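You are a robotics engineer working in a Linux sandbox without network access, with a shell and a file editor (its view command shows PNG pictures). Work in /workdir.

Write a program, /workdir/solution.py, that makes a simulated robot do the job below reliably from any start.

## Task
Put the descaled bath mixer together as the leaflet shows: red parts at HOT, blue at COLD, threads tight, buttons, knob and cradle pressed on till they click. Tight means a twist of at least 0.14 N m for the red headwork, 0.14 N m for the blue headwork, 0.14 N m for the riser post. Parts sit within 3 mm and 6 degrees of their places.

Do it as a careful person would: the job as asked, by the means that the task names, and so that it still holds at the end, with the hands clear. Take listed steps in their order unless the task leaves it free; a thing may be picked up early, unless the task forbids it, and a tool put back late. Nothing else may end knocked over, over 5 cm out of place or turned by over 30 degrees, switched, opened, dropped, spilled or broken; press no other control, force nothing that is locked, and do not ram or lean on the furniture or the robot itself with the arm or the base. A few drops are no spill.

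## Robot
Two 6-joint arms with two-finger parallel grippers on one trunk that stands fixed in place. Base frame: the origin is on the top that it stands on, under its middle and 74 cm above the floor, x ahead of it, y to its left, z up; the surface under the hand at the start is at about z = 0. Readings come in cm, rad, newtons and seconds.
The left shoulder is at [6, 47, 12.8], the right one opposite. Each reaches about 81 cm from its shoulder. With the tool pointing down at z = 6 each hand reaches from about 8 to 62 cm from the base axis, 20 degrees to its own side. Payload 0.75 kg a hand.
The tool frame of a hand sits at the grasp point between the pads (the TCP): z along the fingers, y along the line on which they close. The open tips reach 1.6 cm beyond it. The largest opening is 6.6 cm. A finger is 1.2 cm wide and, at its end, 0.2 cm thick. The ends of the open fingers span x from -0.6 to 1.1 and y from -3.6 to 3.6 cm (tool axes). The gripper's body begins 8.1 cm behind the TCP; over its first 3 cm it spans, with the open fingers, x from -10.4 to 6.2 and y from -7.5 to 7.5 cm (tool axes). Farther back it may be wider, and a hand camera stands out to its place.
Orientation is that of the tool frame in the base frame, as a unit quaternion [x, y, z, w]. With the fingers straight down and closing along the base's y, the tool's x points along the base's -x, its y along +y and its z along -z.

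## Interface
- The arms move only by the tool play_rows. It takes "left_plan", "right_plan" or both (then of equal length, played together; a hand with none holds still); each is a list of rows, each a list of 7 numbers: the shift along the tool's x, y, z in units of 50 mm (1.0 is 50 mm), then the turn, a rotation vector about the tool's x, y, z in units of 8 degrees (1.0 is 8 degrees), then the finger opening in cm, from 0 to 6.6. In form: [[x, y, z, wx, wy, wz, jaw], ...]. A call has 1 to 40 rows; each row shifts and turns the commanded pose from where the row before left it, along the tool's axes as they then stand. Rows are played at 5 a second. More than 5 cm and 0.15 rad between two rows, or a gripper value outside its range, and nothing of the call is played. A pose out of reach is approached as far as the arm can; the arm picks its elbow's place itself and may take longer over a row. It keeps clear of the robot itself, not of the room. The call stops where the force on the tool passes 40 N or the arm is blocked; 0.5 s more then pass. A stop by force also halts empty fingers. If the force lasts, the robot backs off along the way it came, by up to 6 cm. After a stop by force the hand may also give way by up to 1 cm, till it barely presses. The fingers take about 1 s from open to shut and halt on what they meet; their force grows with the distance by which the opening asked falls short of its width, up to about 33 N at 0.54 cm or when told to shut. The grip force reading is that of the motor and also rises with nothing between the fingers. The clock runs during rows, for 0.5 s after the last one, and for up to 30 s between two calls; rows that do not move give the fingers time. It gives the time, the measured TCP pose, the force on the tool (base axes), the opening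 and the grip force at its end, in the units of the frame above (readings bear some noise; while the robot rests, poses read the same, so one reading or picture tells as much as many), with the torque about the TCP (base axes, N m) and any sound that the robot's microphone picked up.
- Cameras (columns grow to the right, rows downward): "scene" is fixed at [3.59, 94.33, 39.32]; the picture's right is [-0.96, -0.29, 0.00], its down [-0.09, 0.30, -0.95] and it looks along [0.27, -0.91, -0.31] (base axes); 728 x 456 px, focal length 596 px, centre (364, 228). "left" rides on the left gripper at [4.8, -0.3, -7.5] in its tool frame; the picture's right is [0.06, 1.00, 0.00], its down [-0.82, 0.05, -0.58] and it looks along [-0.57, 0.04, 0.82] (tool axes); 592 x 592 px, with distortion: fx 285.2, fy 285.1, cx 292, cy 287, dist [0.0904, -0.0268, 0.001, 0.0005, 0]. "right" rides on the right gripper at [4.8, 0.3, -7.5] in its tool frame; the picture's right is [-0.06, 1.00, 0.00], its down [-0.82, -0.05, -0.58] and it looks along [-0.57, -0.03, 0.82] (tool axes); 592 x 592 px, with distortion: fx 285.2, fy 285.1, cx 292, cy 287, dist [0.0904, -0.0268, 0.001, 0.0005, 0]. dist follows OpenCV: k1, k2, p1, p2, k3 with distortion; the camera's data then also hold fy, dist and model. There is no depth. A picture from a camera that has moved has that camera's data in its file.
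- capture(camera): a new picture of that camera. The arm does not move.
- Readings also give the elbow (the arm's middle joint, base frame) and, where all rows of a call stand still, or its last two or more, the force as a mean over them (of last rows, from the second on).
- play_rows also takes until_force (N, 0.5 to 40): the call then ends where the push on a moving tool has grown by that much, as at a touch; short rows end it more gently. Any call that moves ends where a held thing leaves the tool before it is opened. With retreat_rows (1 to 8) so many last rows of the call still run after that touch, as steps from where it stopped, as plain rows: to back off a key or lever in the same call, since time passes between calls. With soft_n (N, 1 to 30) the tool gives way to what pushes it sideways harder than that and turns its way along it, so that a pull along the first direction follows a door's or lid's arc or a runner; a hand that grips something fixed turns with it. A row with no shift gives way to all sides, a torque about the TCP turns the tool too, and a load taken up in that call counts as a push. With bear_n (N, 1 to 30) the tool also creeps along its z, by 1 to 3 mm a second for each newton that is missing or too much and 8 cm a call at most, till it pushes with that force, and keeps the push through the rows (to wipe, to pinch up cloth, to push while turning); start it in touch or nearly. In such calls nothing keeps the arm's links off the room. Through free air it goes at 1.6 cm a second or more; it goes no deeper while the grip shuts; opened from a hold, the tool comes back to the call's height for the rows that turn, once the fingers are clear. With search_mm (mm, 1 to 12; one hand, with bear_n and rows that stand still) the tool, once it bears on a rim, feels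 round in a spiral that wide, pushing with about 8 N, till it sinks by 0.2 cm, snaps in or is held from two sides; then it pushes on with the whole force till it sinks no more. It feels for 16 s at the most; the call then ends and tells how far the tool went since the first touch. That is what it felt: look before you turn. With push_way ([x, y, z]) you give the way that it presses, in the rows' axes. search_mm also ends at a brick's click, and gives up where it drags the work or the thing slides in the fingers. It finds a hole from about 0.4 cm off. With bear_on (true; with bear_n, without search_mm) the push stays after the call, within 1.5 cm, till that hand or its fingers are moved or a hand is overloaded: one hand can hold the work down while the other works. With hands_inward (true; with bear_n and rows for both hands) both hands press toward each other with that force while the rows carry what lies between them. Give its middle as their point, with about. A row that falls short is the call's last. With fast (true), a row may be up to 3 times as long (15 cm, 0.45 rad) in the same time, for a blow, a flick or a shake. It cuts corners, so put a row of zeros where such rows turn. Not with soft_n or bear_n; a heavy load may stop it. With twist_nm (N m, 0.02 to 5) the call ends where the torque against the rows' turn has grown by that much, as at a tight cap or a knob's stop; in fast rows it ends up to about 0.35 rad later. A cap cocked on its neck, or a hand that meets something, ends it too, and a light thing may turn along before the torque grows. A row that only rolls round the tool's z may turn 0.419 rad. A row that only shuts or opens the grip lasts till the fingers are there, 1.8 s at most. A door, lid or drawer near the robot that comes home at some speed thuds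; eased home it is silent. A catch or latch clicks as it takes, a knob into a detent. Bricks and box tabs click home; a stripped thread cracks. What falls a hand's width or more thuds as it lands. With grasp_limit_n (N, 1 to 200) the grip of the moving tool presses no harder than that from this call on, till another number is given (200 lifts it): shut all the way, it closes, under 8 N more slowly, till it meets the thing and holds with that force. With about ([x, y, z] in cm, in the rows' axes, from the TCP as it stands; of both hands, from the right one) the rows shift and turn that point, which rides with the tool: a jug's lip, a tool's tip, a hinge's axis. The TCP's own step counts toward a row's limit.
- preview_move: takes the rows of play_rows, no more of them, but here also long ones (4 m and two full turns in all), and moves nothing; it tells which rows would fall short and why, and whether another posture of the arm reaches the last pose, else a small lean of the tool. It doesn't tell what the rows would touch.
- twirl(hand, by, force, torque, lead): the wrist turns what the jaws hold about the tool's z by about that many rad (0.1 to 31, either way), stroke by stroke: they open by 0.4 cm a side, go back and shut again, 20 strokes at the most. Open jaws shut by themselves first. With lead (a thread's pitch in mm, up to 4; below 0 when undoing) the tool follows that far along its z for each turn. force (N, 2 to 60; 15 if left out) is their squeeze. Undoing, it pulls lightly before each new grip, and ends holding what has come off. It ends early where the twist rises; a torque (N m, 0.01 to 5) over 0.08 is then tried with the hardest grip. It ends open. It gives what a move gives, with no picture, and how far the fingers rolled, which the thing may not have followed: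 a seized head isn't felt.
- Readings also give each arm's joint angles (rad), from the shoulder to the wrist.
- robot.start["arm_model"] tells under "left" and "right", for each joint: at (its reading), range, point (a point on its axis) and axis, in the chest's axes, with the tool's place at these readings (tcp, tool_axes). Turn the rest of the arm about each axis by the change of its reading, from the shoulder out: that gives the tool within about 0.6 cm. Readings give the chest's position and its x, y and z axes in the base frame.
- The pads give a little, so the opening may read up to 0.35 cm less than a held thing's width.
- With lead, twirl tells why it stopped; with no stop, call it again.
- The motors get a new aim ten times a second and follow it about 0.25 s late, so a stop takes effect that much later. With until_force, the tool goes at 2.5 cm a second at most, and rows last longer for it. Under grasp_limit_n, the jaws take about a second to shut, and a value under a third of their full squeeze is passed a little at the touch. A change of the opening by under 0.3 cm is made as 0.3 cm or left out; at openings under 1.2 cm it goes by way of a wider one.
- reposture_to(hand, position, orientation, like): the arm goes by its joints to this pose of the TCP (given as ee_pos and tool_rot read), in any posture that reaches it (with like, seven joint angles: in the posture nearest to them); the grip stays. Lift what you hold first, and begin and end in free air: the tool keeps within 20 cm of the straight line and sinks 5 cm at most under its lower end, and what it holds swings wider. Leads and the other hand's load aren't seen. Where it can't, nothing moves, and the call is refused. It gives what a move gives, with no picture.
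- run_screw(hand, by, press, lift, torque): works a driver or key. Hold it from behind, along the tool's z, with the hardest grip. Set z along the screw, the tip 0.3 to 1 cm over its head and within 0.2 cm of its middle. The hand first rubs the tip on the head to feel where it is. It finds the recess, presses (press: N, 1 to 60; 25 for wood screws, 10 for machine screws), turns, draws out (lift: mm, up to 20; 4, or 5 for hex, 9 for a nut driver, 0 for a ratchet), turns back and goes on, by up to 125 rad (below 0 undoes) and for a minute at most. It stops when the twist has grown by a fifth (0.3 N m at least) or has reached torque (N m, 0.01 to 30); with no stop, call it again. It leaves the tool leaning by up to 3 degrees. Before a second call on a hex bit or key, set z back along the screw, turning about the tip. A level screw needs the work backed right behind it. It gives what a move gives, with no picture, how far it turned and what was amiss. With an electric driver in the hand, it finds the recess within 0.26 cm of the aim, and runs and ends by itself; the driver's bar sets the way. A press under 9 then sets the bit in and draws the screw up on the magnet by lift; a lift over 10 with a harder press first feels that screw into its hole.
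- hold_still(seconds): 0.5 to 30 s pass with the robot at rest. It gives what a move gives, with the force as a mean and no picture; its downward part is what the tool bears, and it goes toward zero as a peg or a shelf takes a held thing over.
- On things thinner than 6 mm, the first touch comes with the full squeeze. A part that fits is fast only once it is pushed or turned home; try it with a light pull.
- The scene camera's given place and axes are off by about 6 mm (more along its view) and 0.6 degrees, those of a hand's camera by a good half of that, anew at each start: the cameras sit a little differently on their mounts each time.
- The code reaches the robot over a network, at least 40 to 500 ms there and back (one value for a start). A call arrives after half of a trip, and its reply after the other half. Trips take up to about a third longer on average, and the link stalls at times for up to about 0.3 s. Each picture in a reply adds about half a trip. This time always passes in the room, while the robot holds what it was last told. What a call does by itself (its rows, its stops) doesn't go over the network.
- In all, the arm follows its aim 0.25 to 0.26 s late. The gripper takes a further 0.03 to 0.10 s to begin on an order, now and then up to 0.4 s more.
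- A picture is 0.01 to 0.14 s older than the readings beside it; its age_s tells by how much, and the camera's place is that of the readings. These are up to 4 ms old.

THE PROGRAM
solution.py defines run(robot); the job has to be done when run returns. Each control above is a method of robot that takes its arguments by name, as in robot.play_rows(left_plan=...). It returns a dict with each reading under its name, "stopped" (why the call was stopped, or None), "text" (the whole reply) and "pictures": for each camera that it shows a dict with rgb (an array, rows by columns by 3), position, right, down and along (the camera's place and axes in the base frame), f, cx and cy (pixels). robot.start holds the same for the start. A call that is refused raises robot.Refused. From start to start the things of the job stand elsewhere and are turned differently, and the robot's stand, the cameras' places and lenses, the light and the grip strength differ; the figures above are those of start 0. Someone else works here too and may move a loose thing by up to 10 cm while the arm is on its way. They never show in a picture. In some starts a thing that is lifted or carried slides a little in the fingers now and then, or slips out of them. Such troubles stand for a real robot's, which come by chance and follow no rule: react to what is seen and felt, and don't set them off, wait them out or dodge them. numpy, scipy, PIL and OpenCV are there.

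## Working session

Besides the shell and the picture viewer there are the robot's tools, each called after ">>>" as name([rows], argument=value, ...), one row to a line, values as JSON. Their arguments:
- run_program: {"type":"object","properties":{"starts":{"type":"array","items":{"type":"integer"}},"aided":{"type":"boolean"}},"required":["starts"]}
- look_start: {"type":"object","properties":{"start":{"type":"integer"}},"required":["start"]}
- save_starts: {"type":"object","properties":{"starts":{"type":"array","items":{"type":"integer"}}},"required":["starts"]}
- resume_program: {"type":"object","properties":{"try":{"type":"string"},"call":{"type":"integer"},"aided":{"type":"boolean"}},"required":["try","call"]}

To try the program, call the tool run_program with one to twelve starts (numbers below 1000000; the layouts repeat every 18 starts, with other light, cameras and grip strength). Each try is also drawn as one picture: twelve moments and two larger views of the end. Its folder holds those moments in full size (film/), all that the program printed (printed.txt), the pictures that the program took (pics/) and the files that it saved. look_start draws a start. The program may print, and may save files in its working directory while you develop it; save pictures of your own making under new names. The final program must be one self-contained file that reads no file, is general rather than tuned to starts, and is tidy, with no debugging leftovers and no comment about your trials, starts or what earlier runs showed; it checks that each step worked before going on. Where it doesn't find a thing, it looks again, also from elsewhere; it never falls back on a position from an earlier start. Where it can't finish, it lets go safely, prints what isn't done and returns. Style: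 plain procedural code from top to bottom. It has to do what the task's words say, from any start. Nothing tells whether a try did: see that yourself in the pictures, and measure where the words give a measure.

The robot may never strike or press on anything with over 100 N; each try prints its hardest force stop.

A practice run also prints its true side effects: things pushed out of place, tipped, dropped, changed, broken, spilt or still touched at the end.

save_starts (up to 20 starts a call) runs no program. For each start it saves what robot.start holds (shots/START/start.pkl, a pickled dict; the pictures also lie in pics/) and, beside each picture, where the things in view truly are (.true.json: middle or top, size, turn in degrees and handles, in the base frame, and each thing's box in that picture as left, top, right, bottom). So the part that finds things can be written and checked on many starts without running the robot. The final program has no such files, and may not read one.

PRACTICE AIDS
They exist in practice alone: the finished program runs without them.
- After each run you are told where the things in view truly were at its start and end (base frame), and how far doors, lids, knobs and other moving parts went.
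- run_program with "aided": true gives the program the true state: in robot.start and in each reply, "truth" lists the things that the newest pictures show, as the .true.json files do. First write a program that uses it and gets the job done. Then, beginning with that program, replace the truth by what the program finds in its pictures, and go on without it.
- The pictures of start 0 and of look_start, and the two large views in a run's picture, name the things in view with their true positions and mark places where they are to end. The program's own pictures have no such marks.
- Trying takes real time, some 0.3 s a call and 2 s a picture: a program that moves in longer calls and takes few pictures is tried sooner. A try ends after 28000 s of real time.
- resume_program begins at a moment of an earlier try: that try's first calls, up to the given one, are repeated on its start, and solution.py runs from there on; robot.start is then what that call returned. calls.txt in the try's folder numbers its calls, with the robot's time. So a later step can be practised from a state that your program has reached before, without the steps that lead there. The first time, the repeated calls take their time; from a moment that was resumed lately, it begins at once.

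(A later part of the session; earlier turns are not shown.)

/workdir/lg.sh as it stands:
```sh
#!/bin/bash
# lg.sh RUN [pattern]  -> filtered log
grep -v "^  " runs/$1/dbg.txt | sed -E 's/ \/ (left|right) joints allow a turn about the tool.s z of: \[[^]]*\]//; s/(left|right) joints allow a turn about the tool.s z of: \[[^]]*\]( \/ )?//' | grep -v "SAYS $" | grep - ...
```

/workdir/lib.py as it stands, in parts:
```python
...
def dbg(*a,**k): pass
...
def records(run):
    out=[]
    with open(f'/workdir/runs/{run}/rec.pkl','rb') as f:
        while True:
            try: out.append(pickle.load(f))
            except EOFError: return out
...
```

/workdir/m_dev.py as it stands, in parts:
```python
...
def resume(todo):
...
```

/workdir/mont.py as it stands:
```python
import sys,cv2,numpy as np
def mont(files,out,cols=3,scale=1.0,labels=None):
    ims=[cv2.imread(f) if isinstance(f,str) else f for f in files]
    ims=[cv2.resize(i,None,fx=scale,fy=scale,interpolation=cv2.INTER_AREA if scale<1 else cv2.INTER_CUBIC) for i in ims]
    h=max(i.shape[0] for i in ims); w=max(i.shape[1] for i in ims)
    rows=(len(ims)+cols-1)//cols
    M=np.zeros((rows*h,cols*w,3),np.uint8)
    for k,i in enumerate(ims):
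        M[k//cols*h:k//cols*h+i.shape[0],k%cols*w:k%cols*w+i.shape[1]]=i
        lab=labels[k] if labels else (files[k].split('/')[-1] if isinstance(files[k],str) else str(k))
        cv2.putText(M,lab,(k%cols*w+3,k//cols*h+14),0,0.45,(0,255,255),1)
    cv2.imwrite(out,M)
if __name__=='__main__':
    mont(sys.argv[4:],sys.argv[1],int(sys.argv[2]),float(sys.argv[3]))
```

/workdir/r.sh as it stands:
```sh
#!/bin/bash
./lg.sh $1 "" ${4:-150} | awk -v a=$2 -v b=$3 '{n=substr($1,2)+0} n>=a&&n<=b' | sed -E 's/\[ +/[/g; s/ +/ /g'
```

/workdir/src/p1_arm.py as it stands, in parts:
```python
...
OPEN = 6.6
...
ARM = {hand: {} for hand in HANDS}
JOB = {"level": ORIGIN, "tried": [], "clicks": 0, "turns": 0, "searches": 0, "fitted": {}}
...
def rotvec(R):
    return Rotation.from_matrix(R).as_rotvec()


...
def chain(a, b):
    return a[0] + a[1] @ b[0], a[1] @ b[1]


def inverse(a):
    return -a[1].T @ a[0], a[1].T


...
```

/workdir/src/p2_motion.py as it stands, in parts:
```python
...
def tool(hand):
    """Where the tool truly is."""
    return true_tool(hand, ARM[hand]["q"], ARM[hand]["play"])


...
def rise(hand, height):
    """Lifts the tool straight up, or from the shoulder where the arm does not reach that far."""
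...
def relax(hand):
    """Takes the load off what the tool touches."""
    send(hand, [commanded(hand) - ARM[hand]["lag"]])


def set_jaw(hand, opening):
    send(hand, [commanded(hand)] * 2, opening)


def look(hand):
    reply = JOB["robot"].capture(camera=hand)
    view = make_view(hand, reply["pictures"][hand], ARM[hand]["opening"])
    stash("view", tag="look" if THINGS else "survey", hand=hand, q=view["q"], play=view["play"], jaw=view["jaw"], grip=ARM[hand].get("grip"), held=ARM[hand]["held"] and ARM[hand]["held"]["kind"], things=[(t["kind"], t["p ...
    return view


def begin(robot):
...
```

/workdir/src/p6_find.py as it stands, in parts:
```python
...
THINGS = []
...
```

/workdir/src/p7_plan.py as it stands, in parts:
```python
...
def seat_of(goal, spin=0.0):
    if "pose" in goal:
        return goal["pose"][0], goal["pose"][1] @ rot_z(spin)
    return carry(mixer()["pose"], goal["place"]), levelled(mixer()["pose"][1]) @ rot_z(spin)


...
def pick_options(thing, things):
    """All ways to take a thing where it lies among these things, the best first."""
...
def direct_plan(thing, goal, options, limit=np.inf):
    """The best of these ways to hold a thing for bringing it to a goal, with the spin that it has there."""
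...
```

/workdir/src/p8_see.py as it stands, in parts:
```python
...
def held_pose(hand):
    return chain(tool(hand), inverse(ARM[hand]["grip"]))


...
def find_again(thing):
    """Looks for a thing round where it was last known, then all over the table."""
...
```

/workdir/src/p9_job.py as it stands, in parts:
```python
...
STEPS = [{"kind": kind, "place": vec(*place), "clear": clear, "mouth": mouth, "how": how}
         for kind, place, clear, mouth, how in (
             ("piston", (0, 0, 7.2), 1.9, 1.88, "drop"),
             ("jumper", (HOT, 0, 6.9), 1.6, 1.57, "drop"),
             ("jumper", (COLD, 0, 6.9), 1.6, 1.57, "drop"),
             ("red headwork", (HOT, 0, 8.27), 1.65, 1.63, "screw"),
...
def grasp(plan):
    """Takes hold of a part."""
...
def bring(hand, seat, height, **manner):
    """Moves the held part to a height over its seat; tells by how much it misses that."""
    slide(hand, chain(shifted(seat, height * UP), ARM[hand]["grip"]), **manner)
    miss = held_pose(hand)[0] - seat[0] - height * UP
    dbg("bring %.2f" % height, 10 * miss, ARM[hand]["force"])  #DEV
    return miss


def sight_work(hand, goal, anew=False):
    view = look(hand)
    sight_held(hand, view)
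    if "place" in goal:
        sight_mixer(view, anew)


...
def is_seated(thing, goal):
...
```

```bash
cd /workdir; cat m_dev.py; cat lib.py | head -80; ./r.sh 022_start222 556 632 200
```

```text
NAMES={'mixer':'bath mixer body','jumper':'washer jumper','shroud':'bell shroud','piston':'diverter piston','handle':'cross handle','handset':'shower handset','red button':'red index button','blue button':'blue index button','knob':'diverter knob','riser':'riser post','cradle':'handset cradle'}
def show(v,thing,tag):
    u=project(v,local(v['camera'],points_of(thing)))[0]; c=(u.min(0)+u.max(0))/2; h=np.ptp(u,axis=0).max()*0.75+10
    if tag=='mixer' or h>230: c,h=vec(290,230),230
    s=180/h; M=np.array([[s,0,180-s*c[0]],[0,s,180-s*c[1]]]); im=cv2.warpAffine(v['rgb'][:,:,::-1].copy(),M,(360,360),flags=cv2.INTER_CUBIC)
    for p in outline_points(v,thing['shape'],thing['pose'])[1]@M[:,:2].T+M[:,2]: cv2.circle(im,tuple(np.int32(p*16).tolist()),12,(0,255,0),-1,cv2.LINE_AA,4)
    cv2.imwrite('s%04d_%s.jpg'%(LAST['n'],tag),im)
def tell(hand,thing,tag):
    """true place of the thing on the mixer"""
    if not LAST['truth']: return
    if hand: look(hand)
    T=LAST['truth']; m=[t for t in T if t['name']=='bath mixer body']
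    if m: LAST['m']=m[0]
    if 'm' not in LAST: return
    m=LAST['m']; R=rot_z(np.radians(m['yaw'])); M=(vec(*m['centre'])*vec(1,1,0)+R@vec(0,2.3,0),R)
    p=held_pose(hand)[0] if hand and ARM[hand]['held'] else thing['pose'][0]
    c=[t for t in T if t['name']==NAMES.get(thing['kind'],thing['kind'])]
    if not c: return dbg('TRUE',tag,'unseen')
    t=min(c,key=lambda t:norm(vec(*t['centre'])-p)); q=thing['shape']['quads'].reshape(-1,3); mid=(q.min(0)+q.max(0))/2
    dbg('TRUE',tag,thing['kind'],local(M,vec(*t['centre']))-mid,'tilt',t['tilt'],'yaw',(t['yaw']-m['yaw']+180)%360-180,'mixer',m['centre'],m['yaw'])
RESUME=__RESUME__
def snapshot(goal):
    A={h:{k:v for k,v in ARM[h].items() if k not in('maps','inside')} for h in HANDS}
    T=[dict(t) for t in THINGS]; ids={id(t):n for t,n in zip(THINGS,T)}
    for t in T:
        if t['kind'] in KINDS and t['kind']!='mixer': t['shape']=None
    for h in HANDS:
        if A[h]['held']: A[h]['held']=ids[id(A[h]['held'])]
        if 'plan' in A[h]: A[h]['plan']={k:(True if k=='thing' else v) for k,v in A[h]['plan'].items()}
    pickle.dump((A,T,{k:v for k,v in JOB.items() if k not in('robot','cloud')},[s is goal for s in STEPS].index(True),LAST.get('m')),open('state%04d.pkl'%LAST['n'],'wb'))
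def resume(todo):
    A,T,J,k,m=pickle.load(open(RESUME,'rb'))
    for h in HANDS: ARM[h].update(A[h])
    for t in T: t['shape']=t['shape'] or KINDS[t['kind']][0]
    THINGS[:]=T; JOB.update(J)
    if 'fitted' not in J:
        k+=2*(k>=12); JOB['fitted']={tuple(g['place']):(g['kind'],(g['place']-THREAD_DEPTH*(g['how']=='screw')*UP,EYE)) for g in STEPS[:k]}
    del todo[:k]
    if m: LAST['m']=m
    return True
if RESUME:
    _read_camera=read_camera
    def read_camera(hand,start):
        d=os.path.dirname(RESUME); st=pickle.load(open(d+'/rec.pkl','rb'))[3]
        if hand not in start['pictures']: start=dict(st,pictures={c:dict(p,rgb=cv2.imread(d+'/'+p['file'])[:,:,::-1].copy()) for c,p in st['pictures'].items()})
        _read_camera(hand,start)
"""dev: load the src modules into one namespace, plus helpers for old recordings"""
import os
os.environ.setdefault('OMP_NUM_THREADS','1'); os.environ.setdefault('OPENBLAS_NUM_THREADS','1')
import glob,pickle,sys,time
def dbg(*a,**k): pass
for _f in sorted(glob.glob('/workdir/src/p*.py')): exec(compile(open(_f).read(),_f,'exec'))
np.set_printoptions(precision=2,suppress=True,linewidth=170); cv2.setNumThreads(1)
from mont import mont
deg=np.degrees; rad=np.radians
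if 'clear_pixels' not in globals():
    def clear_pixels(v):
        m=ARM[v['hand']]['inside'].astype(np.uint8)
        cv2.fillPoly(m,[np.array([[0,235],[205,205],[205,250],[60,592],[0,592]]),np.array([[592,235],[378,205],[378,250],[510,592],[592,592]])],0); return m>0
def load_old(run):
    st=pickle.load(open(f'/workdir/shots/{run.split("start")[1]}/start.pkl','rb')); read_arm_model(st)
    for h in HANDS: read_camera(h,st); ARM[h].pop('mount_seen',None)
    V=[]; prev={}
    for d in pickle.load(open(f'/workdir/runs/{run}/log.pkl','rb')):
        h=d['h']
        if d['kind']=='play':
            q=solve(h,read_pose(h,d))
            if h in prev: ARM[h]['play']=np.clip(ARM[h]['play']+(q-prev[h])/0.004,-1,1)
            prev[h]=q
        else:
            pic=dict(d['cam'],rgb=cv2.imread(f'/workdir/runs/{run}/'+d['file'])[:,:,::-1].copy())
            v=make_view(h,pic,6.6); v['thing']=d.get('thing'); v['truth']=d.get('truth'); v['name']=run[4:]+' '+d['file'][2:5]; V.append(v)
    return V
def load_cal(run):
    V=load_old(run); cal,cams=pickle.load(open(f'/workdir/runs/{run}/cal.pkl','rb'))
    for h in HANDS: ARM[h]['cal']=cal[h]
    for v,c in zip(V,cams): v['camera']=c
    return V
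def records(run):
    out=[]
    with open(f'/workdir/runs/{run}/rec.pkl','rb') as f:
        while True:
            try: out.append(pickle.load(f))
            except EOFError: return out
def stashes(run):
    out=[]
    with open(f'/workdir/runs/{run}/stash.pkl','rb') as f:
        while True:
            try: out.append(pickle.load(f))
            except EOFError: return out
def with_rgb(run,d):
    d=dict(d,pictures={c:dict(p,rgb=cv2.imread(f'/workdir/runs/{run}/'+p['file'])[:,:,::-1].copy()) for c,p in d['pictures'].items()}); return d
def boot(run):
    R=records(run); st=with_rgb(run,R[0][3]); read_arm_model(st)
    for h in HANDS: ARM[h].pop('mount_seen',None); ARM[h].pop('q',None); read_camera(h,st)
    return R
def load_views(run,tags=None):
    R={r[0]:r for r in boot(run)}; V=[]
    for n,kind,k in stashes(run):
        if kind=='view' and (tags is None or k['tag'] in tags):
            h=k['hand']; ARM[h]['play']=k['play']; v=make_view(h,with_rgb(run,R[n][3])['pictures'][h],k['jaw'])
            v.update(tag=k['tag'],n=n,name=run[4:]+' %d'%n,meta=k); V.append(v)
    return V
def bgr(v): return v['rgb'][:,:,::-1].copy()
import json
def truth(s):
    out=[]
    for f in glob.glob(f'/workdir/shots/{int(s)%18}/pics/*.true.json'):
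        d=json.load(open(f)); d=d['things'] if isinstance(d,dict) else d
        for t in d:
            if not any(t['name']==o['name'] and t.get('centre')==o.get('centre') for o in out): out.append(t)
    return out
def overlay(v,shape,pose,out=400,pad=1.25,col=(0,255,0),more=()):
    u=project(v,local(v['camera'],carry(pose,shape['centres'])))[0]; c=(u.min(0)+u.max(0))/2; h=min(np.ptp(u,axis=0).max()*pad/2+4,330); s=out/2/h
    M=np.array([[s,0,out/2-s*c[0]],[0,s,out/2-s*c[1]]]); im=cv2.warpAffine(bgr(v),M,(out,out),flags=cv2.INTER_CUBIC)
    for sh,po,cl in [(shape,pose,col)]*any(col)+list(more):
        e,m,a,l=outline_points(v,sh,po)
        for p in m@M[:,:2].T+M[:,2]: cv2.circle(im,tuple(np.int32(p*16).tolist()),14,cl,-1,cv2.LINE_AA,4)
    return im

def load_any(run,fresh=False):
    """calibrated views of any run (cached)"""
    old=int(run[:3])<7
    V=load_old(run) if old else load_views(run,['survey'])
    f=f'/workdir/runs/{run}/cal3.pkl'
    if fresh or not os.path.exists(f):
[556 1280s] at part [0.29 -0.02 0.02] [1.5 -0.9 1.8]
[557 1282s] opening 2.11
[560 1288s] held [-1.36 -0.03 -1.07 -0.9 0.17 0.14] [0.68 0.68 60.95] [0]
[560 1288s] mixer [-0.34 -0.33 0.17 -0.43 0.13 -0.38] 0.701
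[561 1292s] bring 3.40 [0.41 2. 0.9 ] [3.2 7. 0.6]
[562 1292s] held [0.14 -0.04 -0.39 -0.87 -0.1 0.21] [0.71 0.71 60.47] [0]
[562 1292s] mixer [0.41 0.93 -0.13 0.38 -0.08 0.09] 0.64
[563 1295s] bring 1.45 [0.07 -0.77 0.09] [1.8 4.2 -2. ]
[564 1297s] bring 0.65 [-0.73 -0.21 0.22] [-0.4 0.5 0.3]
[565 1298s] bring 0.18 [-0.29 -0.03 1. ] [-0.2 0.1 0. ]
[566 1300s] bring -0.30 [0.14 -0.5 4.3 ] [2.6 6.3 2. ]
[570 1305s] TRUE seated handset [0.48 0.05 20.86] tilt 8 yaw -1 mixer [24.8, 1.3, 4.6] -164
[570 1305s] mixer [0.02 -0.59 -0.1 -0.09 -0.08 0.07] 0.621
[570 1305s] part handset [-2.06 0.17 -0.04 -2.23 -1.58 -0.09] [0.63 1. 1. ]
[579 1329s] mixer [-0.2 0.6 -0.18 0.15 -0.09 0.22] 0.557
[579 1329s] mixer [0.04 -0.14 -0.02 0.09 0.03 0.14] 0.552
[579 1329s] mixer [-0.17 0.14 -0.25 0.04 -0.06 -0. ] 0.558
[579 1329s] mixer [-0.22 -0.31 0.32 -0.17 0.09 0.15] 0.543
[579 1329s] AGAIN handset 4 [-0.04 -0. -0.04] [0.65 1. 4. ]
[579 1329s] FOUND handset [26.94 -0.08 19.64] 7.76 0.652
[579 1329s] seat? [0.16 -0.08 -0.03] [7.76 -0.31]
[579 1329s] PLAN handset 0.86 handset direct right (0, 0, -70) [26.94 -0.08 19.64]
[582 1374s] part handset [0.59 0.1 0.35 0.12 -0. -0.38] [0.65 1. 1. ]
[582 1374s] TRUE take handset [0.48 0.05 20.86] tilt 8 yaw -1 mixer [24.8, 1.3, 4.6] -164
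[585 1380s] at part [0.03 0.89 -0.32] [1.3 5.4 1.3]
[586 1382s] opening 2.11
[589 1386s] held [-0.06 0. -0.54 0.42 -0.32 -0.18] [0.65 0.65 123.02] [0]
[589 1386s] mixer [0.27 0.65 0.02 0.17 0.23 -0.25] 0.667
[590 1390s] bring 3.40 [1.15 -0.67 -0.18] [-2.3 -4.4 -4.2]
[591 1390s] held [-0.01 -0.01 -0.3 0.23 0.31 0.15] [0.68 0.68 121.09] [0]
[591 1390s] mixer [-0.73 -0.51 0.01 -0.15 0.02 -0.11] 0.667
[592 1393s] bring 1.45 [-1.19 0.57 0.17] [1.9 6.6 0.2]
[593 1394s] bring 1.45 [-0.43 0.1 -0.04] [-1.5 -5.1 -4.7]
[594 1396s] bring 0.65 [0.81 0.48 0.56] [0.6 6.7 0.6]
[595 1398s] bring 0.18 [0.7 0.29 0.21] [1.3 6.1 -0.9]
[596 1399s] bring -0.30 [0.69 0.13 3.94] [2.6 5.1 2.8]
[600 1405s] TRUE seated handset [0.26 0.01 20.86] tilt 5 yaw 0 mixer [24.8, 1.3, 4.6] -164
[600 1405s] mixer [0.18 -0.27 0.11 -0.12 -0. 0.02] 0.649
[600 1405s] part handset [0.51 0.71 0.13 -4.71 -1.4 -0. ] [0.67 1. 1. ]
[609 1430s] mixer [0.54 0.3 -0.11 0.05 -0.29 0.07] 0.559
[609 1430s] mixer [-0.48 0.23 -0.19 0.22 0.08 0.06] 0.547
[609 1430s] mixer [0.38 0.14 -0.14 0.01 -0.06 0.04] 0.552
[609 1430s] mixer [-0.08 -0.4 0. -0.15 0.03 0.25] 0.558
[609 1430s] AGAIN handset 4 [-0.04 -0.01 -0.08] [0.65 1. 4. ]
[609 1430s] FOUND handset [27.18 0.05 19.68] 5.5 0.652
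[609 1430s] seat? [-0.08 -0.06 -0.02] [5.5 0.18]
[609 1430s] PLAN handset 1.49 handset direct left (0, 0, -100) [27.18 0.05 19.68]
[611 1468s] part handset [-1.16 -0.79 -0.16 -0.7 0.16 -0.54] [0.64 1. 1. ]
[611 1468s] TRUE take handset [0.26 0.01 20.86] tilt 5 yaw 0 mixer [24.8, 1.3, 4.6] -164
[615 1475s] at part [1.08 0.36 -1.88] [-3.1 5.5 -1.6]
[616 1477s] opening 2.14
[619 1481s] held [0.51 -0.04 -0.76 0.54 -0.23 0.21] [0.33 0.33 98.98] [0]
[619 1481s] mixer [0.36 -0.55 0.64 -0.12 -0.09 -0.48] 0.591
[620 1484s] bring 3.40 [-1.89 0.2 -0.24] [3.2 -8.4 1.9]
[621 1484s] held [0.06 0.01 -0.14 0.63 -0.21 -0.12] [0.35 0.35 99.39] [0]
[621 1484s] mixer [-0.55 0.11 0.05 0.11 0.02 -0.09] 0.579
[622 1488s] bring 1.45 [-0.02 0.49 0.59] [4.1 -7.5 0.8]
[623 1489s] bring 0.65 [0.64 -0.5 -0.46] [4.1 -6.2 0.2]
[624 1491s] bring 0.18 [0.42 -0.76 0.1 ] [2.9 -7.9 0.7]
[625 1492s] bring -0.30 [0.72 -0.94 3.55] [3. -6.8 1.7]
[629 1498s] TRUE seated handset [0.19 0.13 20.86] tilt 9 yaw -1 mixer [24.8, 1.3, 4.6] -164
[629 1498s] mixer [0.02 -0.27 -0.23 -0.04 -0.02 0.04] 0.558
[629 1498s] part handset [0.46 0.43 -0.63 -0.7 -0.31 -0.15] [0.66 1. 1. ]
```

```bash
cd /workdir; cat m_shove.py | tail -30; cat build.py; ls runs/022_start222/state* | tail -22; cat ed.py
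```

```text
        if t['kind'] in KINDS and t['kind']!='mixer': t['shape']=None
    for h in HANDS:
        if A[h]['held']: A[h]['held']=ids[id(A[h]['held'])]
        if 'plan' in A[h]: A[h]['plan']={k:(True if k=='thing' else v) for k,v in A[h]['plan'].items()}
    pickle.dump((A,T,{k:v for k,v in JOB.items() if k not in('robot','cloud')},[s is goal for s in STEPS].index(True),LAST.get('m')),open('state%04d.pkl'%LAST['n'],'wb'))
def resume(todo):
    A,T,J,k,m=pickle.load(open(RESUME,'rb'))
    for h in HANDS: ARM[h].update(A[h])
    for t in T: t['shape']=t['shape'] or KINDS[t['kind']][0]
    THINGS[:]=T; JOB.update(J)
    if 'fitted' not in J:
        k+=2*(k>=12); JOB['fitted']={tuple(g['place']):(g['kind'],(g['place']-THREAD_DEPTH*(g['how']=='screw')*UP,EYE)) for g in STEPS[:k]}
    del todo[:k]
    if m: LAST['m']=m
    return True
if RESUME:
    _read_camera=read_camera
    def read_camera(hand,start):
        d=os.path.dirname(RESUME); st=pickle.load(open(d+'/rec.pkl','rb'))[3]
        if hand not in start['pictures']: start=dict(st,pictures={c:dict(p,rgb=cv2.imread(d+'/'+p['file'])[:,:,::-1].copy()) for c,p in st['pictures'].items()})
        _read_camera(hand,start)
def run(robot):
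    begin(robot); todo=list(STEPS); resume(todo)
    for kind in ('handle','handle','blue button','knob'):
        t=[t for t in THINGS if t['kind']==kind][0]
        try:
            if t.get('lost'): find_again(t)
            dbg('BEFORE',middle_of(t)); shove(t); find_again(t)
        except Setback as s: dbg('SETBACK',s); withdraw()
    dbg('DONE',install(todo[0]))
"""build.py [main.py]  -> dev solution.py ; build.py final -> clean solution.py"""
import sys,glob,re,os
src=''.join(open(f).read() for f in sorted(glob.glob('/workdir/src/p*.py')))
if sys.argv[1:]==['final']:
    out=''.join(l for l in src.splitlines(True) if not l.rstrip().endswith('#DEV'))
else:
    main=open(sys.argv[1]).read().replace('__RESUME__',repr(os.path.abspath(sys.argv[2]) if len(sys.argv)>2 else None))
    out=("import os,sys\nos.environ['OMP_NUM_THREADS']=os.environ['OPENBLAS_NUM_THREADS']='1'\nsys.path.insert(0,'/workdir')\nfrom devhook import *\n"+src+'\ncv2.setNumThreads(1)\n'+main+
         "\n_run=run\ndef run(robot):\n    try: _run(Wrap(robot))\n    finally: dbg('END wall',round(time.time()-T0),'cpu',round(time.process_time()))\n")
compile(out,'solution.py','exec'); open('/workdir/solution.py','w').write(out); print('built',len(out.splitlines()),'lines')
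runs/022_start222/state0519.pkl
runs/022_start222/state0525.pkl
runs/022_start222/state0540.pkl
runs/022_start222/state0552.pkl
runs/022_start222/state0558.pkl
runs/022_start222/state0579.pkl
runs/022_start222/state0587.pkl
runs/022_start222/state0609.pkl
runs/022_start222/state0617.pkl
runs/022_start222/state0637.pkl
runs/022_start222/state0643.pkl
runs/022_start222/state0665.pkl
runs/022_start222/state0672.pkl
runs/022_start222/state0693.pkl
runs/022_start222/state0700.pkl
runs/022_start222/state0721.pkl
runs/022_start222/state0728.pkl
runs/022_start222/state0748.pkl
runs/022_start222/state0754.pkl
runs/022_start222/state0776.pkl
runs/022_start222/state0782.pkl
runs/022_start222/state0808.pkl
def sub(f,*pairs):
    import glob
    p=glob.glob('/workdir/src/%s*.py'%f)[0]; s=open(p).read()
    for a,b in zip(pairs[::2],pairs[1::2]):
        assert s.count(a)==1,(s.count(a),a); s=s.replace(a,b)
    open(p,'w').write(s)
def fun(f,name,new):
    """replace a whole top-level function"""
    import glob,re
    p=glob.glob('/workdir/src/%s*.py'%f)[0]; s=open(p).read()
    a=s.index('def %s('%name); m=re.search(r'\n\n\n',s[a:]); b=a+m.start()+1 if m else len(s)
    s=s[:a]+new.lstrip('\n')+s[b:] if new else s[:a]+s[b+2:]
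    open(p,'w').write(s)
```

```bash
cd /workdir; cp m_dev.py m_roll.py; cat >> m_roll.py <<'EOF'
def tt(hand,tag):
    look(hand); t=[t for t in LAST['truth'] if t['name']=='shower handset']
    est=''
    if ARM[hand]['held']:
        p,R=chain(inverse(seat_of(STEPS[-1])),held_pose(hand)); est=np.r_[p*10,np.degrees(rotvec(R))]
    dbg('TT',tag,t and (t[0]['tilt'],t[0]['centre']),est,tool(hand)[0])
def run(robot):
    begin(robot); todo=list(STEPS); resume(todo); goal=todo[0]
    thing=[t for t in THINGS if t['kind']=='handset'][0]
    for k in range(18):
        manner=('air','press','air')[k%3]
        try:
            if k%6==0: JOB['tried']=[]
            plan=dict(direct_plan(thing,goal,pick_options(thing,THINGS)),thing=thing); hand=plan['hand']
            dbg('TT ----',manner,hand,plan['key'],np.degrees(rotvec(chain(inverse(seat_of(goal)),thing['pose'])[1])))
            grasp(plan); tt(hand,'grasped')
            bring(hand,seat_of(goal),0.5,free=False)
            sight_work(hand,goal,anew=True); tt(hand,'lifted')
            for h in ((0.15,) if manner=='air' else (0.18,-0.3)): bring(hand,seat_of(goal),h,step=0.3,free=False)
            tt(hand,'down')
            arm=ARM[hand]
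            if manner=='press': relax(hand)
            arm["held"]["pose"], arm["held"] = held_pose(hand), None
            set_jaw(hand,4.2); tt(hand,'opened'); rise(hand,3.5); set_jaw(hand,OPEN); tt(hand,'risen')
            find_again(thing); is_seated(thing,goal)
        except Setback as s: dbg('SETBACK',s); break
EOF
python3 build.py m_roll.py runs/022_start222/state0579.pkl
```

```text
built 2485 lines
```

>>> resume_program(try="022_start222", call=579, aided=true)

```text
start 222: the program ran to its end; ended at 2835 s after 475 calls; force stops 0; side effects: none; picture: runs/023_start222/film.png
truly, at the start (base frame, cm): bath mixer body middle [24.8, 1.1, 4.6], turned -165.0 degrees; washer jumper middle [22.4, 39.4, 0.6], turned 8.0 degrees; bell shroud middle [31.3, 28.8, 2.4], turned -156.0 degrees; washer jumper middle [25.4, 31.5, 2.3], turned 158.0 degrees; bell shroud middle [18.2, 28.6, 2.1], turned 39.0 degrees; diverter piston middle [38.3, 25.9, 2.4], turned -162.0 degrees; cross handle middle [24.1, -24.5, 1.8], turned 0.0 degrees; cross handle middle [21.4, -34.0, 1.8], turned 100.0 degrees; shower handset middle [37.6, -32.9, 3.4], turned -90.0 degrees; red headwork middle [37.4, 31.7, 4.2], turned -90.0 degrees; red index button middle [23.1, 22.2, 1.5], turned 134.0 degrees; blue headwork middle [38.2, 18.9, 2.1], turned 53.0 degrees; blue index button middle [17.9, 16.8, 1.0], turned 88.0 degrees; diverter knob middle [28.1, 19.0, 1.9], turned -90.0 degrees; riser post middle [30.0, -26.4, 6.2], turned -90.0 degrees; handset cradle middle [30.1, -37.9, 3.1], turned -90.0 degrees
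truly, at the end (base frame, cm): bath mixer body middle [24.8, 1.3, 4.6], turned -164.0 degrees; bell shroud middle [34.1, 1.6, 10.1], turned -130.0 degrees; bell shroud middle [16.8, -3.3, 10.1], turned 67.0 degrees; cross handle middle [16.8, -3.3, 12.6], turned -74.0 degrees; cross handle middle [34.1, 1.5, 12.6], turned -164.0 degrees; shower handset middle [26.7, -0.5, 19.8], turned -165.0 degrees; red index button middle [34.1, 1.5, 14.3], turned -175.0 degrees; blue index button middle [16.8, -3.3, 14.3], turned 108.0 degrees; diverter knob middle [23.9, 4.5, 9.3], turned -112.0 degrees; riser post middle [25.4, -0.9, 13.6], turned -69.0 degrees; handset cradle middle [25.4, -0.9, 20.0], turned -165.0 degrees; shower parts board middle [29.9, -32.4, 2.2], turned -90.0 degrees; bath mixer leaflet middle [52.4, -1.8, 13.3], turned -90.0 degrees; yellow t-shirt middle [52.4, -44.9, 3.1], its own corners (two of the hem, then the upper outer ends) [[49.3, -46.1, 0.9], [51.8, -46.7, 0.1], [58.3, -53.5, 0.1], [49.7, -34.9, 0.2]], the middle of its top edge [56.8, -43.3, 0.2], 22% lying open; valve parts board middle [29.9, 26.3, 1.0], turned -90.0 degrees
```

```bash
cd /workdir; ./lg.sh 023_start222 "TT|seat\?|SETB" 170 | sed -E 's/\[ +/[/g; s/ +/ /g; s/^\[[0-9]+ [0-9]+s\]//'
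```

```text
 TT ---- air right (0, 0, 70) [7.76 0.12 -0.32]
 TT grasped (8, [26.7, -0.6, 19.8]) [0.03 -0.75 0.13 8.16 0.08 -0.74] [26.13 -0.71 21.7 ]
 TT lifted (1, [26.7, -0.6, 19.9]) [-0.92 0.85 1.53 -0.29 -0.4 0.66] [26.27 -0.89 21.76]
 TT down (0, [26.8, -0.6, 19.8]) [-1.48 0.6 0.83 -0.08 0.17 -0.39] [26.31 -0.87 21.7 ]
 TT opened (1, [26.8, -0.6, 19.8]) [26.32 -0.88 21.49]
 TT risen (1, [26.8, -0.6, 19.8]) [26.53 -1.55 24.73]
 seat? [0.05 0.04 -0. ] [0.9 -0.51]
 TT ---- press right (0, 0, -70) [-0.82 0.36 -0.5 ]
 TT grasped (0, [26.8, -0.5, 19.8]) [0.03 -0.25 0.73 -0.79 0.21 -0.63] [25.8 -0.82 21.48]
 TT lifted (1, [26.8, -0.5, 19.8]) [0.21 -0.2 0.73 0.97 -0.22 0.39] [25.84 -0.81 21.49]
 TT down (0, [26.8, -0.5, 19.8]) [0.1 -0.84 0.84 -0.44 0.17 0.01] [25.83 -0.77 21.5 ]
 TT opened (0, [26.8, -0.5, 19.8]) [25.83 -0.78 21.47]
 TT risen (0, [26.8, -0.5, 19.8]) [25.84 -0.67 24.74]
 seat? [0.01 -0.04 0. ] [0.36 -0.25]
 TT ---- air left (0, 0, -100) [-0.23 0.27 -0.25]
 TT grasped (1, [26.8, -0.4, 19.8]) [1.51 0.05 -0.59 -0.11 0.1 -0.78] [25.87 -0.52 21.56]
 TT lifted (3, [26.8, -0.5, 19.9]) [0.45 -0.77 1.02 0.4 -0.1 0.23] [25.85 -0.54 21.71]
 TT down (3, [26.8, -0.5, 19.9]) [0.21 -0.47 1. 0.06 -0.17 0.31] [25.88 -0.57 21.71]
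 TT opened (6, [26.8, -0.5, 19.8]) [25.86 -0.53 21.71]
 TT risen (6, [26.8, -0.5, 19.8]) [25.38 0.76 25.05]
 seat? [0.03 0.07 -0.03] [5.76 -0.14]
 TT ---- air left (0, 0, 100) [-5.74 0.36 -0.13]
 TT grasped (5, [26.8, -0.4, 19.8]) [1.32 0.51 0.59 -5.8 0.13 -0.24] [26.53 -0.49 21.6 ]
 TT lifted (0, [26.8, -0.4, 20.0]) [0.59 -0.88 1.83 0.35 0.14 -0.15] [26.5 -0.39 21.73]
 TT down (1, [26.8, -0.5, 19.8]) [0.18 -0.16 1.15 -0.12 -0.05 0.05] [26.56 -0.45 21.66]
 TT opened (9, [26.8, -0.4, 19.8]) [26.49 -0.32 21.69]
 TT risen (9, [26.8, -0.4, 19.8]) [26.18 0.74 25.22]
 seat? [0. 0.07 -0.03] [8.79 0.05]
 TT ---- press right (0, 0, 100) [-8.79 0.37 0.08]
 TT grasped (9, [26.8, -0.4, 19.8]) [-1.12 2.14 -0.57 -8.47 -0.45 -1.06] [26.71 -1.07 21.29]
 TT lifted (11, [26.8, -0.4, 19.9]) [0.65 1.12 1.08 -0.13 0.33 -0.12] [26.63 -0.95 21.61]
 TT down (12, [26.8, -0.4, 19.9]) [0.27 0.7 2.2 -0.83 -0.05 -0.24] [26.67 -0.9 21.72]
 TT opened (9, [26.8, -0.4, 19.8]) [26.63 -0.85 21.6 ]
 TT risen (9, [26.8, -0.4, 19.8]) [26.77 -2.07 24.91]
 seat? [-0. 0.02 -0.03] [9.74 -0.1 ]
 TT ---- air right (0, 0.35, -100) [-9.73 0.32 -0.07]
 TT grasped (9, [26.8, -0.4, 19.8]) [-0.78 0.35 -1.32 -9.46 0.39 -0.25] [26.41 -1.26 21.7 ]
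 TT lifted (3, [26.8, -0.5, 20.0]) [0.92 -0.36 2.31 -0.25 -0.19 -0.35] [26.24 -1.01 22.03]
 TT down (3, [26.9, -0.4, 19.8]) [-0.5 -0.92 0.38 -0.06 -0. 0.17] [26.36 -0.91 21.84]
 TT opened (9, [26.9, -0.4, 19.8]) [26.33 -0.89 21.86]
 TT risen (9, [26.9, -0.4, 19.8]) [26.61 -1.99 25.31]
 seat? [-0.08 0.05 -0.02] [8.89 0.16]
 TT ---- air right (0, 0, 70) [-8.89 0.26 0.18]
 TT grasped (9, [26.9, -0.4, 19.8]) [-0.93 0.69 -0.75 -8.92 -0.05 -0.19] [26.32 -0.9 21.6 ]
 TT lifted (0, [26.8, -0.6, 20.1]) [-1.12 0.59 3.02 -1.01 -0.38 0.56] [26.22 -0.82 21.82]
 TT down (1, [26.8, -0.6, 19.8]) [-0.73 -0.14 0.58 0.08 -0.03 0.1 ] [26.16 -0.76 21.58]
 TT opened (6, [26.8, -0.6, 19.8]) [26.19 -0.76 21.6 ]
 TT risen (6, [26.8, -0.6, 19.8]) [26.18 -0.63 25.02]
 seat? [0.07 -0.07 -0.03] [6.6 -0.11]
 TT ---- press right (0, 0, -80) [6.59 0.38 -0.13]
 TT grasped (7, [26.8, -0.5, 19.8]) [-0.17 -0.94 -0.48 6.35 0.35 -0.71] [25.74 -0.78 21.4 ]
 TT lifted (1, [26.7, -0.6, 19.9]) [1.61 0.62 1.15 -0.35 -0.85 0.21] [25.7 -0.96 21.51]
 TT down (1, [26.9, -0.5, 19.8]) [-0.49 0.47 0.19 -0.29 0.25 -0.36] [25.89 -0.9 21.42]
 TT opened (7, [26.9, -0.6, 19.8]) [25.89 -0.89 21.42]
 TT risen (7, [26.9, -0.6, 19.8]) [26.01 -1.56 24.81]
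 seat? [-0.08 -0.06 -0.04] [7.15 -0.38]
 TT ---- air left (0, 0, 100) [7.14 0.2 -0.4 ]
 TT grasped (8, [26.9, -0.5, 19.8]) [-0.01 -0.13 -0.27 7.24 -0.08 -0.92] [26.57 -0.42 21.43]
 TT lifted (1, [26.9, -0.5, 20.1]) [-0.21 0.37 2.25 0.63 0.36 0.71] [26.61 -0.56 21.67]
 TT down (1, [26.8, -0.5, 19.8]) [0.75 0.27 0.1 0.21 -0.07 -0.29] [26.53 -0.6 21.45]
 TT opened (5, [26.8, -0.5, 19.8]) [26.45 -0.49 21.54]
 TT risen (5, [26.8, -0.5, 19.8]) [26.13 0.02 25.17]
 seat? [0.05 0.06 -0.01] [4.99 -0.4 ]
 TT ---- air left (0, 0, -110) [-4.98 0.27 -0.39]
 TT grasped (6, [26.7, -0.3, 19.8]) [2.14 0.21 -1.22 -5.4 0.45 -0.93] [26.01 -0.6 21.53]
 TT lifted (2, [26.8, -0.5, 20.0]) [1.19 -1.05 2.3 -0.89 -0.24 -0.25] [25.95 -0.54 21.71]
 TT down (3, [26.8, -0.5, 20.0]) [0.73 -0.64 2.71 -0.29 -0.09 -0.21] [26. -0.56 21.75]
 TT opened (3, [26.9, -0.5, 19.8]) [25.98 -0.57 21.7 ]
 TT risen (3, [26.9, -0.5, 19.8]) [25.8 0.73 25.2 ]
 seat? [-0.01 0.07 -0.02] [2.38 -0.19]
 TT ---- press right (0, 0, 100) [-2.36 0.34 -0.18]
 TT grasped (3, [26.9, -0.5, 19.8]) [-1.88 0.87 -1.02 -1.56 -0.3 -0.2 ] [26.85 -0.89 21.46]
 TT lifted (6, [26.8, -0.5, 19.9]) [-1.31 1.68 0.29 0.41 -0.64 0.1 ] [26.82 -0.89 21.6 ]
 TT down (7, [26.8, -0.5, 19.9]) [-1.35 1.32 0.94 -0.43 0.59 -0.45] [26.81 -0.88 21.68]
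 TT opened (8, [26.8, -0.5, 19.8]) [26.76 -0.86 21.68]
 TT risen (8, [26.8, -0.5, 19.8]) [27. -2.06 25.34]
 seat? [-0.01 0.07 -0.03] [7.76 -0.12]
 TT ---- air right (0, 0, -110) [-7.75 0.32 -0.1 ]
 TT grasped (8, [26.8, -0.4, 19.8]) [-0.89 0.99 -0.64 -6.96 0.43 -1. ] [26.41 -1.13 21.47]
 TT lifted (6, [26.7, -0.4, 19.9]) [0. -0.06 2.2 0.53 -0.29 0.46] [26.34 -0.95 21.87]
 TT down (7, [26.8, -0.3, 19.9]) [-0.3 -0.47 2.59 -0.09 0.09 -0.16] [26.36 -0.92 21.91]
 TT opened (9, [26.8, -0.3, 19.8]) [26.34 -0.87 21.96]
 TT risen (9, [26.8, -0.3, 19.8]) [26.45 -2. 25.41]
 seat? [0.04 -0. -0.03] [9.54 -0.12]
 TT ---- air right (0, 0, 70) [-9.54 0.34 -0.1 ]
 TT grasped (9, [26.8, -0.4, 19.8]) [-0.89 -0.17 -0.9 -8.65 -0.14 -0.76] [26.36 -0.81 21.59]
 TT lifted (1, [26.7, -0.5, 20.1]) [-0.78 -0.16 3. -0.01 -0.5 0.76] [26.22 -0.69 21.83]
 TT down (0, [26.6, -0.5, 19.9]) [0.06 -0.3 1.76 -0.06 -0.25 -0.33] [26.14 -0.71 21.71]
 TT opened (6, [26.6, -0.5, 19.8]) [26.13 -0.67 21.84]
 TT risen (6, [26.6, -0.5, 19.8]) [26.05 -0.61 25.28]
 seat? [0.22 0.05 -0.03] [5.79 -0.69]
 TT ---- press right (0, 0, -80) [-5.79 0.25 -0.68]
 TT grasped (6, [26.6, -0.5, 19.8]) [2.72 0.04 -0.45 -5.78 0.4 -0.93] [25.61 -0.99 21.68]
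 TT lifted (1, [26.8, -0.5, 20.0]) [0.16 -0.06 2. -0.19 -1.08 0.45] [25.81 -0.81 21.85]
 TT down (0, [26.8, -0.5, 19.8]) [0.56 -0.58 0.26 -0.56 0.03 0.13] [25.74 -0.78 21.68]
 TT opened (8, [26.8, -0.5, 19.8]) [25.74 -0.78 21.68]
 TT risen (8, [26.8, -0.5, 19.8]) [25.69 -0.76 25.01]
 seat? [0.05 0.08 -0.01] [7.71 -0. ]
 TT ---- air left (0, 0, 100) [-7.7 0.39 0.03]
 TT grasped (8, [26.8, -0.4, 19.8]) [1.46 1. -0.67 -7.87 0.15 -0.55] [26.45 -0.59 21.6 ]
 TT lifted (1, [26.8, -0.4, 20.0]) [-0.26 -0.41 2.18 -1.02 0.34 0.03] [26.43 -0.41 21.79]
 TT down (1, [26.8, -0.4, 19.8]) [0.04 -0.29 0.16 -0.69 0.18 0.05] [26.4 -0.43 21.58]
 TT opened (9, [26.8, -0.4, 19.8]) [26.33 -0.43 21.97]
 TT risen (9, [26.8, -0.4, 19.8]) [25.97 0.79 25.55]
 seat? [0.01 0.08 -0.04] [8.88 -0.13]
 TT ---- air left (0, 0, -110) [-8.88 0.34 -0.1 ]
 TT grasped (9, [26.9, -0.4, 19.8]) [1.22 0.86 0.43 -8.86 0.29 -0.58] [26.17 -0.69 21.58]
 TT lifted (0, [27.0, -0.4, 19.9]) [-1.02 -1.06 1.68 -0.81 0.17 -0.13] [26.14 -0.49 21.67]
 TT down (1, [27.0, -0.4, 20.0]) [-1.06 -0.94 1.94 0.04 0.17 -0.17] [26.14 -0.49 21.7 ]
 TT opened (8, [27.0, -0.4, 19.8]) [26.13 -0.55 21.55]
 TT risen (8, [27.0, -0.4, 19.8]) [25.86 0.69 24.76]
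 seat? [-0.15 0.08 -0.03] [8.39 -0.12]
 TT ---- press right (0, 0, 100) [-8.38 0.35 -0.09]
 TT grasped (9, [27.0, -0.4, 19.8]) [-2.76 0.65 -1.5 -7.75 0.17 -0.49] [26.99 -0.98 21.46]
 TT lifted (7, [26.7, -0.4, 20.1]) [0.4 0.47 3.03 -1.73 -1.18 0.27] [26.7 -0.9 21.89]
 TT down (6, [26.8, -0.4, 19.9]) [-0.31 -0.35 0.87 -0.27 0.19 -0.32] [26.73 -0.8 21.71]
 TT opened (9, [26.8, -0.4, 19.8]) [26.71 -0.77 21.71]
 TT risen (9, [26.8, -0.4, 19.8]) [26.92 -2.01 25.25]
 seat? [0.03 0.02 -0.03] [8.89 -0.13]
 TT ---- air right (0, 0, 70) [-8.89 0.31 -0.1 ]
 TT grasped (9, [26.8, -0.4, 19.8]) [-0.34 0.62 -0.82 -9. 0.12 -0.43] [26.3 -0.88 21.51]
 TT lifted (1, [26.7, -0.5, 19.9]) [-0.79 -0.43 2.54 1.41 -0.75 0.3 ] [26.16 -0.7 21.66]
 TT down (1, [26.7, -0.5, 19.8]) [-1.05 -0.59 1.12 -0.02 -0.02 -0.28] [26.18 -0.7 21.52]
 TT opened (7, [26.7, -0.5, 19.8]) [26.13 -0.71 21.52]
 TT risen (7, [26.7, -0.5, 19.8]) [26.1 -0.76 24.73]
 seat? [0.14 0.06 -0.03] [7.3 -0.42]
```

```bash
cd /workdir; cat > t_roll2.py <<'EOF'
from lib import *
import re
for f in sorted(sum([glob.glob('runs/0%s*/dbg.txt'%a) for a in sys.argv[1:]],[])):
    run=f.split('/')[1]; L=[l for l in open(f).read().splitlines() if not l.startswith('  ')]
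    R={r[0]:r for r in records(run)}
    for i,l in enumerate(L):
        if 'TRUE seated handset' in l:
            plan=[x for x in L[:i] if 'PLAN handset' in x]
            held=[x for x in L[:i] if '] held' in x]
            take=[x for x in L[:i] if 'TRUE take handset' in x]
            n=int(held[-1].split()[0][1:]); t=[t for t in R[n][3].get('truth',[]) if t['name']=='shower handset']
            sq=lambda s:re.sub(r' +',' ',s)
            print(run[:3]+run[9:],n,sq(plan[-1].split('direct')[-1].split('[')[0]),'take',take[-1].split('tilt')[1].split()[0],'in hand',t and t[0]['tilt'],'->',l.split('tilt')[1].split()[0],sq(held[-2].split('held')[1]))
EOF
python3 t_roll2.py 18 22
```

```text
0181021 621  right (0, 0, 60)  take 7 in hand 1 -> 1  [-0.48 -0.03 -1.39 -0.09 -0.25 -0.11] [ 0.49 0.49 49.38] [0]
018192 589  right (0, 0, 90)  take 6 in hand 0 -> 6  [ 0.69 -0.08 -0.24 -0.43 -0.51 -0.65] [ 0.68 0.66 70.86] [1]
018192 617  right (0, 0, -90)  take 6 in hand 0 -> 9  [ 0.24 -0.07 0.23 -0.74 -0.1 0.11] [ 0.55 0.55 96.77] [0]
018192 643  right (0, 0, 60)  take 9 in hand 0 -> 2  [-1.31 -0. -0.09 -0.04 0.34 -0. ] [ 0.68 0.68 47.7 ] [0]
018193 626  right (0, 0, 60)  take 6 in hand 1 -> 9  [-0.62 -0.01 -0.41 0.41 -0.3 -0.25] [ 0.65 0.65 60.42] [0]
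018193 653  left (0, 0, -110)  take 9 in hand 1 -> 6  [-0.4 0.02 0.08 1.21 -0.53 -0.63] [ 0.38 0.38 93.25] [0]
018193 679  left (0, 0, 100)  take 6 in hand 0 -> 6  [ 1.86 -0.03 -0.54 0.67 0.05 -0.08] [ 0.7 0.7 82.42] [0]
018193 709  right (0, 0, -60)  take 6 in hand 0 -> 3  [ 2.17 -0.16 -0.62 -0.25 0.12 0.39] [ 0.66 0.66 134.75] [0]
018193 737  left (0, 0.35, -120)  take 3 in hand 2 -> 1  [-0.55 0.03 -0.52 0.44 -0.41 -0.52] [ 0.56 0.56 87.88] [0]
018194 598  right (0, 0, 100)  take 6 in hand 1 -> 3  [ 1.07 0.01 0.02 -1.84 2.69 -0.23] [ 0.72 0.72 81.22] [0]
018195 651  right (0, 0, -70)  take 7 in hand 1 -> 2  [ 0.13 -0.03 0.38 3.86 -1.61 1.43] [ 0.6 0.6 123.29] [0]
018195 679  right (0, 0, 60)  take 2 in hand 1 -> 1  [-1.04 -0.06 -0.1 0.32 -0.69 -0.47] [ 0.64 0.64 46.09] [0]
018195 707  left (0, 0, -110)  take 1 in hand 2 -> 6  [-0.36 0.17 -0.56 -0.18 -1.91 -1.31] [ 0.45 0.45 95.08] [0]
018195 737  left (0, 0, 110)  take 6 in hand 1 -> 1  [-0.25 -0.14 0.09 3.45 -0.47 0.8 ] [ 0.67 0.61 87.57] [12]
018196 621  right (0, 0, 70)  take 6 in hand 1 -> 5  [-1.87 -0.01 0.17 0.94 0.01 -0.5 ] [ 0.72 0.72 51.62] [0]
018196 650  left (0, 0, 110)  take 5 in hand 0 -> 2  [0.09 0.04 0.83 0.4 0.5 0.11] [ 0.66 0.66 90.01] [0]
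018197 705  right (0, 0.35, 60)  take 6 in hand 1 -> 4  [ 0.03 0. -0.27 0.04 0.07 -0.07] [ 0.66 0.66 49.91] [0]
018200 603  right (0, 0, -90)  take 6 in hand 1 -> 7  [-0.24 -0.02 -1.15 0.84 0.36 -0.02] [ 0.56 0.56 98.04] [0]
018200 630  right (0, 0, 100)  take 7 in hand 0 -> 5  [ 0.47 0.05 -0.77 0.82 0.06 0.52] [ 0.73 0.73 81.63] [0]
018200 658  left (0, 0, 60)  take 5 in hand 1 -> 2  [-0.53 0.02 -0.55 0.1 -0.6 0.16] [ 0.63 0.63 59.2 ] [0]
018204 606  right (0, 0, 70)  take 7 in hand 2 -> 3  [-0.53 -0. -1.21 -1.32 1.15 0.71] [ 0.62 0.62 52.03] [0]
0183040 614  right (0, 0, 70)  take 7 in hand 2 -> 4  [-2.02 -0. -0.34 -0.46 0.24 0.25] [ 0.59 0.59 54.92] [0]
022216 604  right (0, 0, -60)  take 6 in hand 0 -> 9  [ 1.59 0.01 -1.37 0.06 0.34 0.07] [ 0.64 0.64 130.64] [0]
022216 632  left (0, 0, -110)  take 9 in hand 1 -> 4  [-0.59 -0.01 0.09 -0.39 -0.56 0.47] [ 0.43 0.43 92.54] [0]
022217 660  left (0, 0, 100)  take 9 in hand 3 -> 6  [ 0.48 -0.2 -1.08 4.54 -8.6 0.13] [ 0.6 0.51 83.1 ] [33]
022217 687  left (0, 0, -110)  take 6 in hand 0 -> 1  [ 0.01 -0.01 -0.12 -0.04 -0.83 0.03] [ 0.62 0.62 93.73] [0]
022219 578  right (0, 0, -110)  take 6 in hand 0 -> 9  [-0.28 0.05 -0.67 0.16 -2.7 -0.36] [ 0.34 0.34 95.32] [0]
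022219 607  left (0, 0, 70)  take 9 in hand 1 -> 7  [-0.2 -0.04 0.58 0.49 0.35 -0.43] [ 0.7 0.7 50.66] [0]
022219 636  left (0, 0, -70)  take 7 in hand 0 -> 3  [ 0.22 -0.03 -1.97 -0.13 0.16 0.33] [ 0.66 0.66 121.52] [0]
022219 663  right (0, 0, 100)  take 3 in hand 0 -> 8  [ 0.97 -0.03 -0.83 -1.18 0.65 -0.44] [ 0.7 0.7 78.18] [0]
022219 690  right (0, 0, -110)  take 8 in hand 1 -> 6  [-1.48 -0.03 -2.31 1.51 -2.11 -0.3 ] [ 0.32 0.32 95.83] [26]
022220 569  right (0, 0, 60)  take 6 in hand 0 -> 7  [ 0.07 0.04 0. 0.25 -0.51 -0. ] [ 0.47 0.47 46.8 ] [0]
022220 596  left (0, 0, -110)  take 7 in hand 1 -> 2  [ 0.19 0.06 -0.52 -0.9 -0.24 0.11] [ 0.41 0.41 94.95] [0]
022221 580  right (0, 0, 60)  take 7 in hand 3 -> 3  [ 0.54 0.04 0.01 -0.35 -2.31 0.37] [ 0.72 0.72 46.23] [0]
022221 608  left (0, 0, -110)  take 3 in hand 2 -> 5  [-0.82 0.2 -1.62 1.24 -0.3 -1.17] [ 0.42 0.41 93.7 ] [38]
022222 562  right (0, 0, 80)  take 6 in hand 1 -> 8  [-1.36 -0.03 -1.07 -0.9 0.17 0.14] [ 0.68 0.68 60.95] [0]
022222 591  right (0, 0, -70)  take 8 in hand 1 -> 5  [-0.06 0. -0.54 0.42 -0.32 -0.18] [ 0.65 0.65 123.02] [0]
022222 621  left (0, 0, -100)  take 5 in hand 2 -> 9  [ 0.51 -0.04 -0.76 0.54 -0.23 0.21] [ 0.33 0.33 98.98] [0]
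022222 647  left (0, 0.35, 100)  take 9 in hand 0 -> 6  [-1.11 0.08 -0.68 -0.21 0.26 -0.01] [ 0.65 0.65 82.63] [0]
022222 676  left (0, 0.35, 60)  take 6 in hand 4 -> 9  [-0.33 -0.06 -0.02 -0.35 0.27 -0.71] [ 0.64 0.64 46.81] [0]
022222 704  right (0, 0.35, -110)  take 9 in hand 2 -> 9  [ 0.47 -0.01 -1.43 -0.96 -0.2 -0.09] [ 0.4 0.4 95.58] [38]
022222 732  right (0, 0, 80)  take 9 in hand 11 -> 9  [-1.63 -0. -0.15 -1.31 -1.14 0.31] [ 0.62 0.62 63.72] [0]
022222 758  right (0, 0.35, 110)  take 9 in hand 0 -> 6  [ 1.97 -0.02 -0.2 -1.08 0.74 -0.73] [ 0.66 0.66 87.03] [0]
022222 793  left (0, 0, -50)  take 6 in hand 1 -> 2  [-0.09 0.05 -0.35 0.04 0.17 0.11] [ 0.6 0.6 134.17] [0]
022223 529  right (0, 0, 60)  take 7 in hand 1 -> 2  [ 0.31 -0.03 -1.01 -1.22 -0.23 0.58] [ 0.6 0.6 59.57] [26]
022223 556  right (0, 0, -70)  take 2 in hand 0 -> 4  [ 0.42 0.13 -0.35 0.28 0.13 -0.95] [ 0.69 0.69 121.87] [0]
022224 584  right (0, 0.35, 100)  take 6 in hand 4 -> 2  [ 0.9 -0.01 -0.39 -0.8 -0.58 -0.24] [ 0.69 0.69 76.29] [0]
022225 624  right (0, 0, 60)  take 6 in hand 2 -> 1  [-1.2 0.01 -0.41 -0.54 -0.78 0.35] [ 0.7 0.7 44.86] [0]
022226 595  right (0, 0, 60)  take 6 in hand 4 -> 6  [-1.28 -0.02 -1.21 0. 2.21 -0.24] [ 0.51 0.51 44.8 ] [0]
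022226 622  left (0, 0, -100)  take 6 in hand 0 -> 0  [-0.14 -0.12 -0.21 0.12 -0.39 0.74] [ 0.7 0.7 99.12] [0]
022227 625  right (0, 0, 70)  take 7 in hand 1 -> 1  [-0.66 0.01 -0.16 -0.58 0.19 0.32] [ 0.73 0.73 52.32] [0]
```

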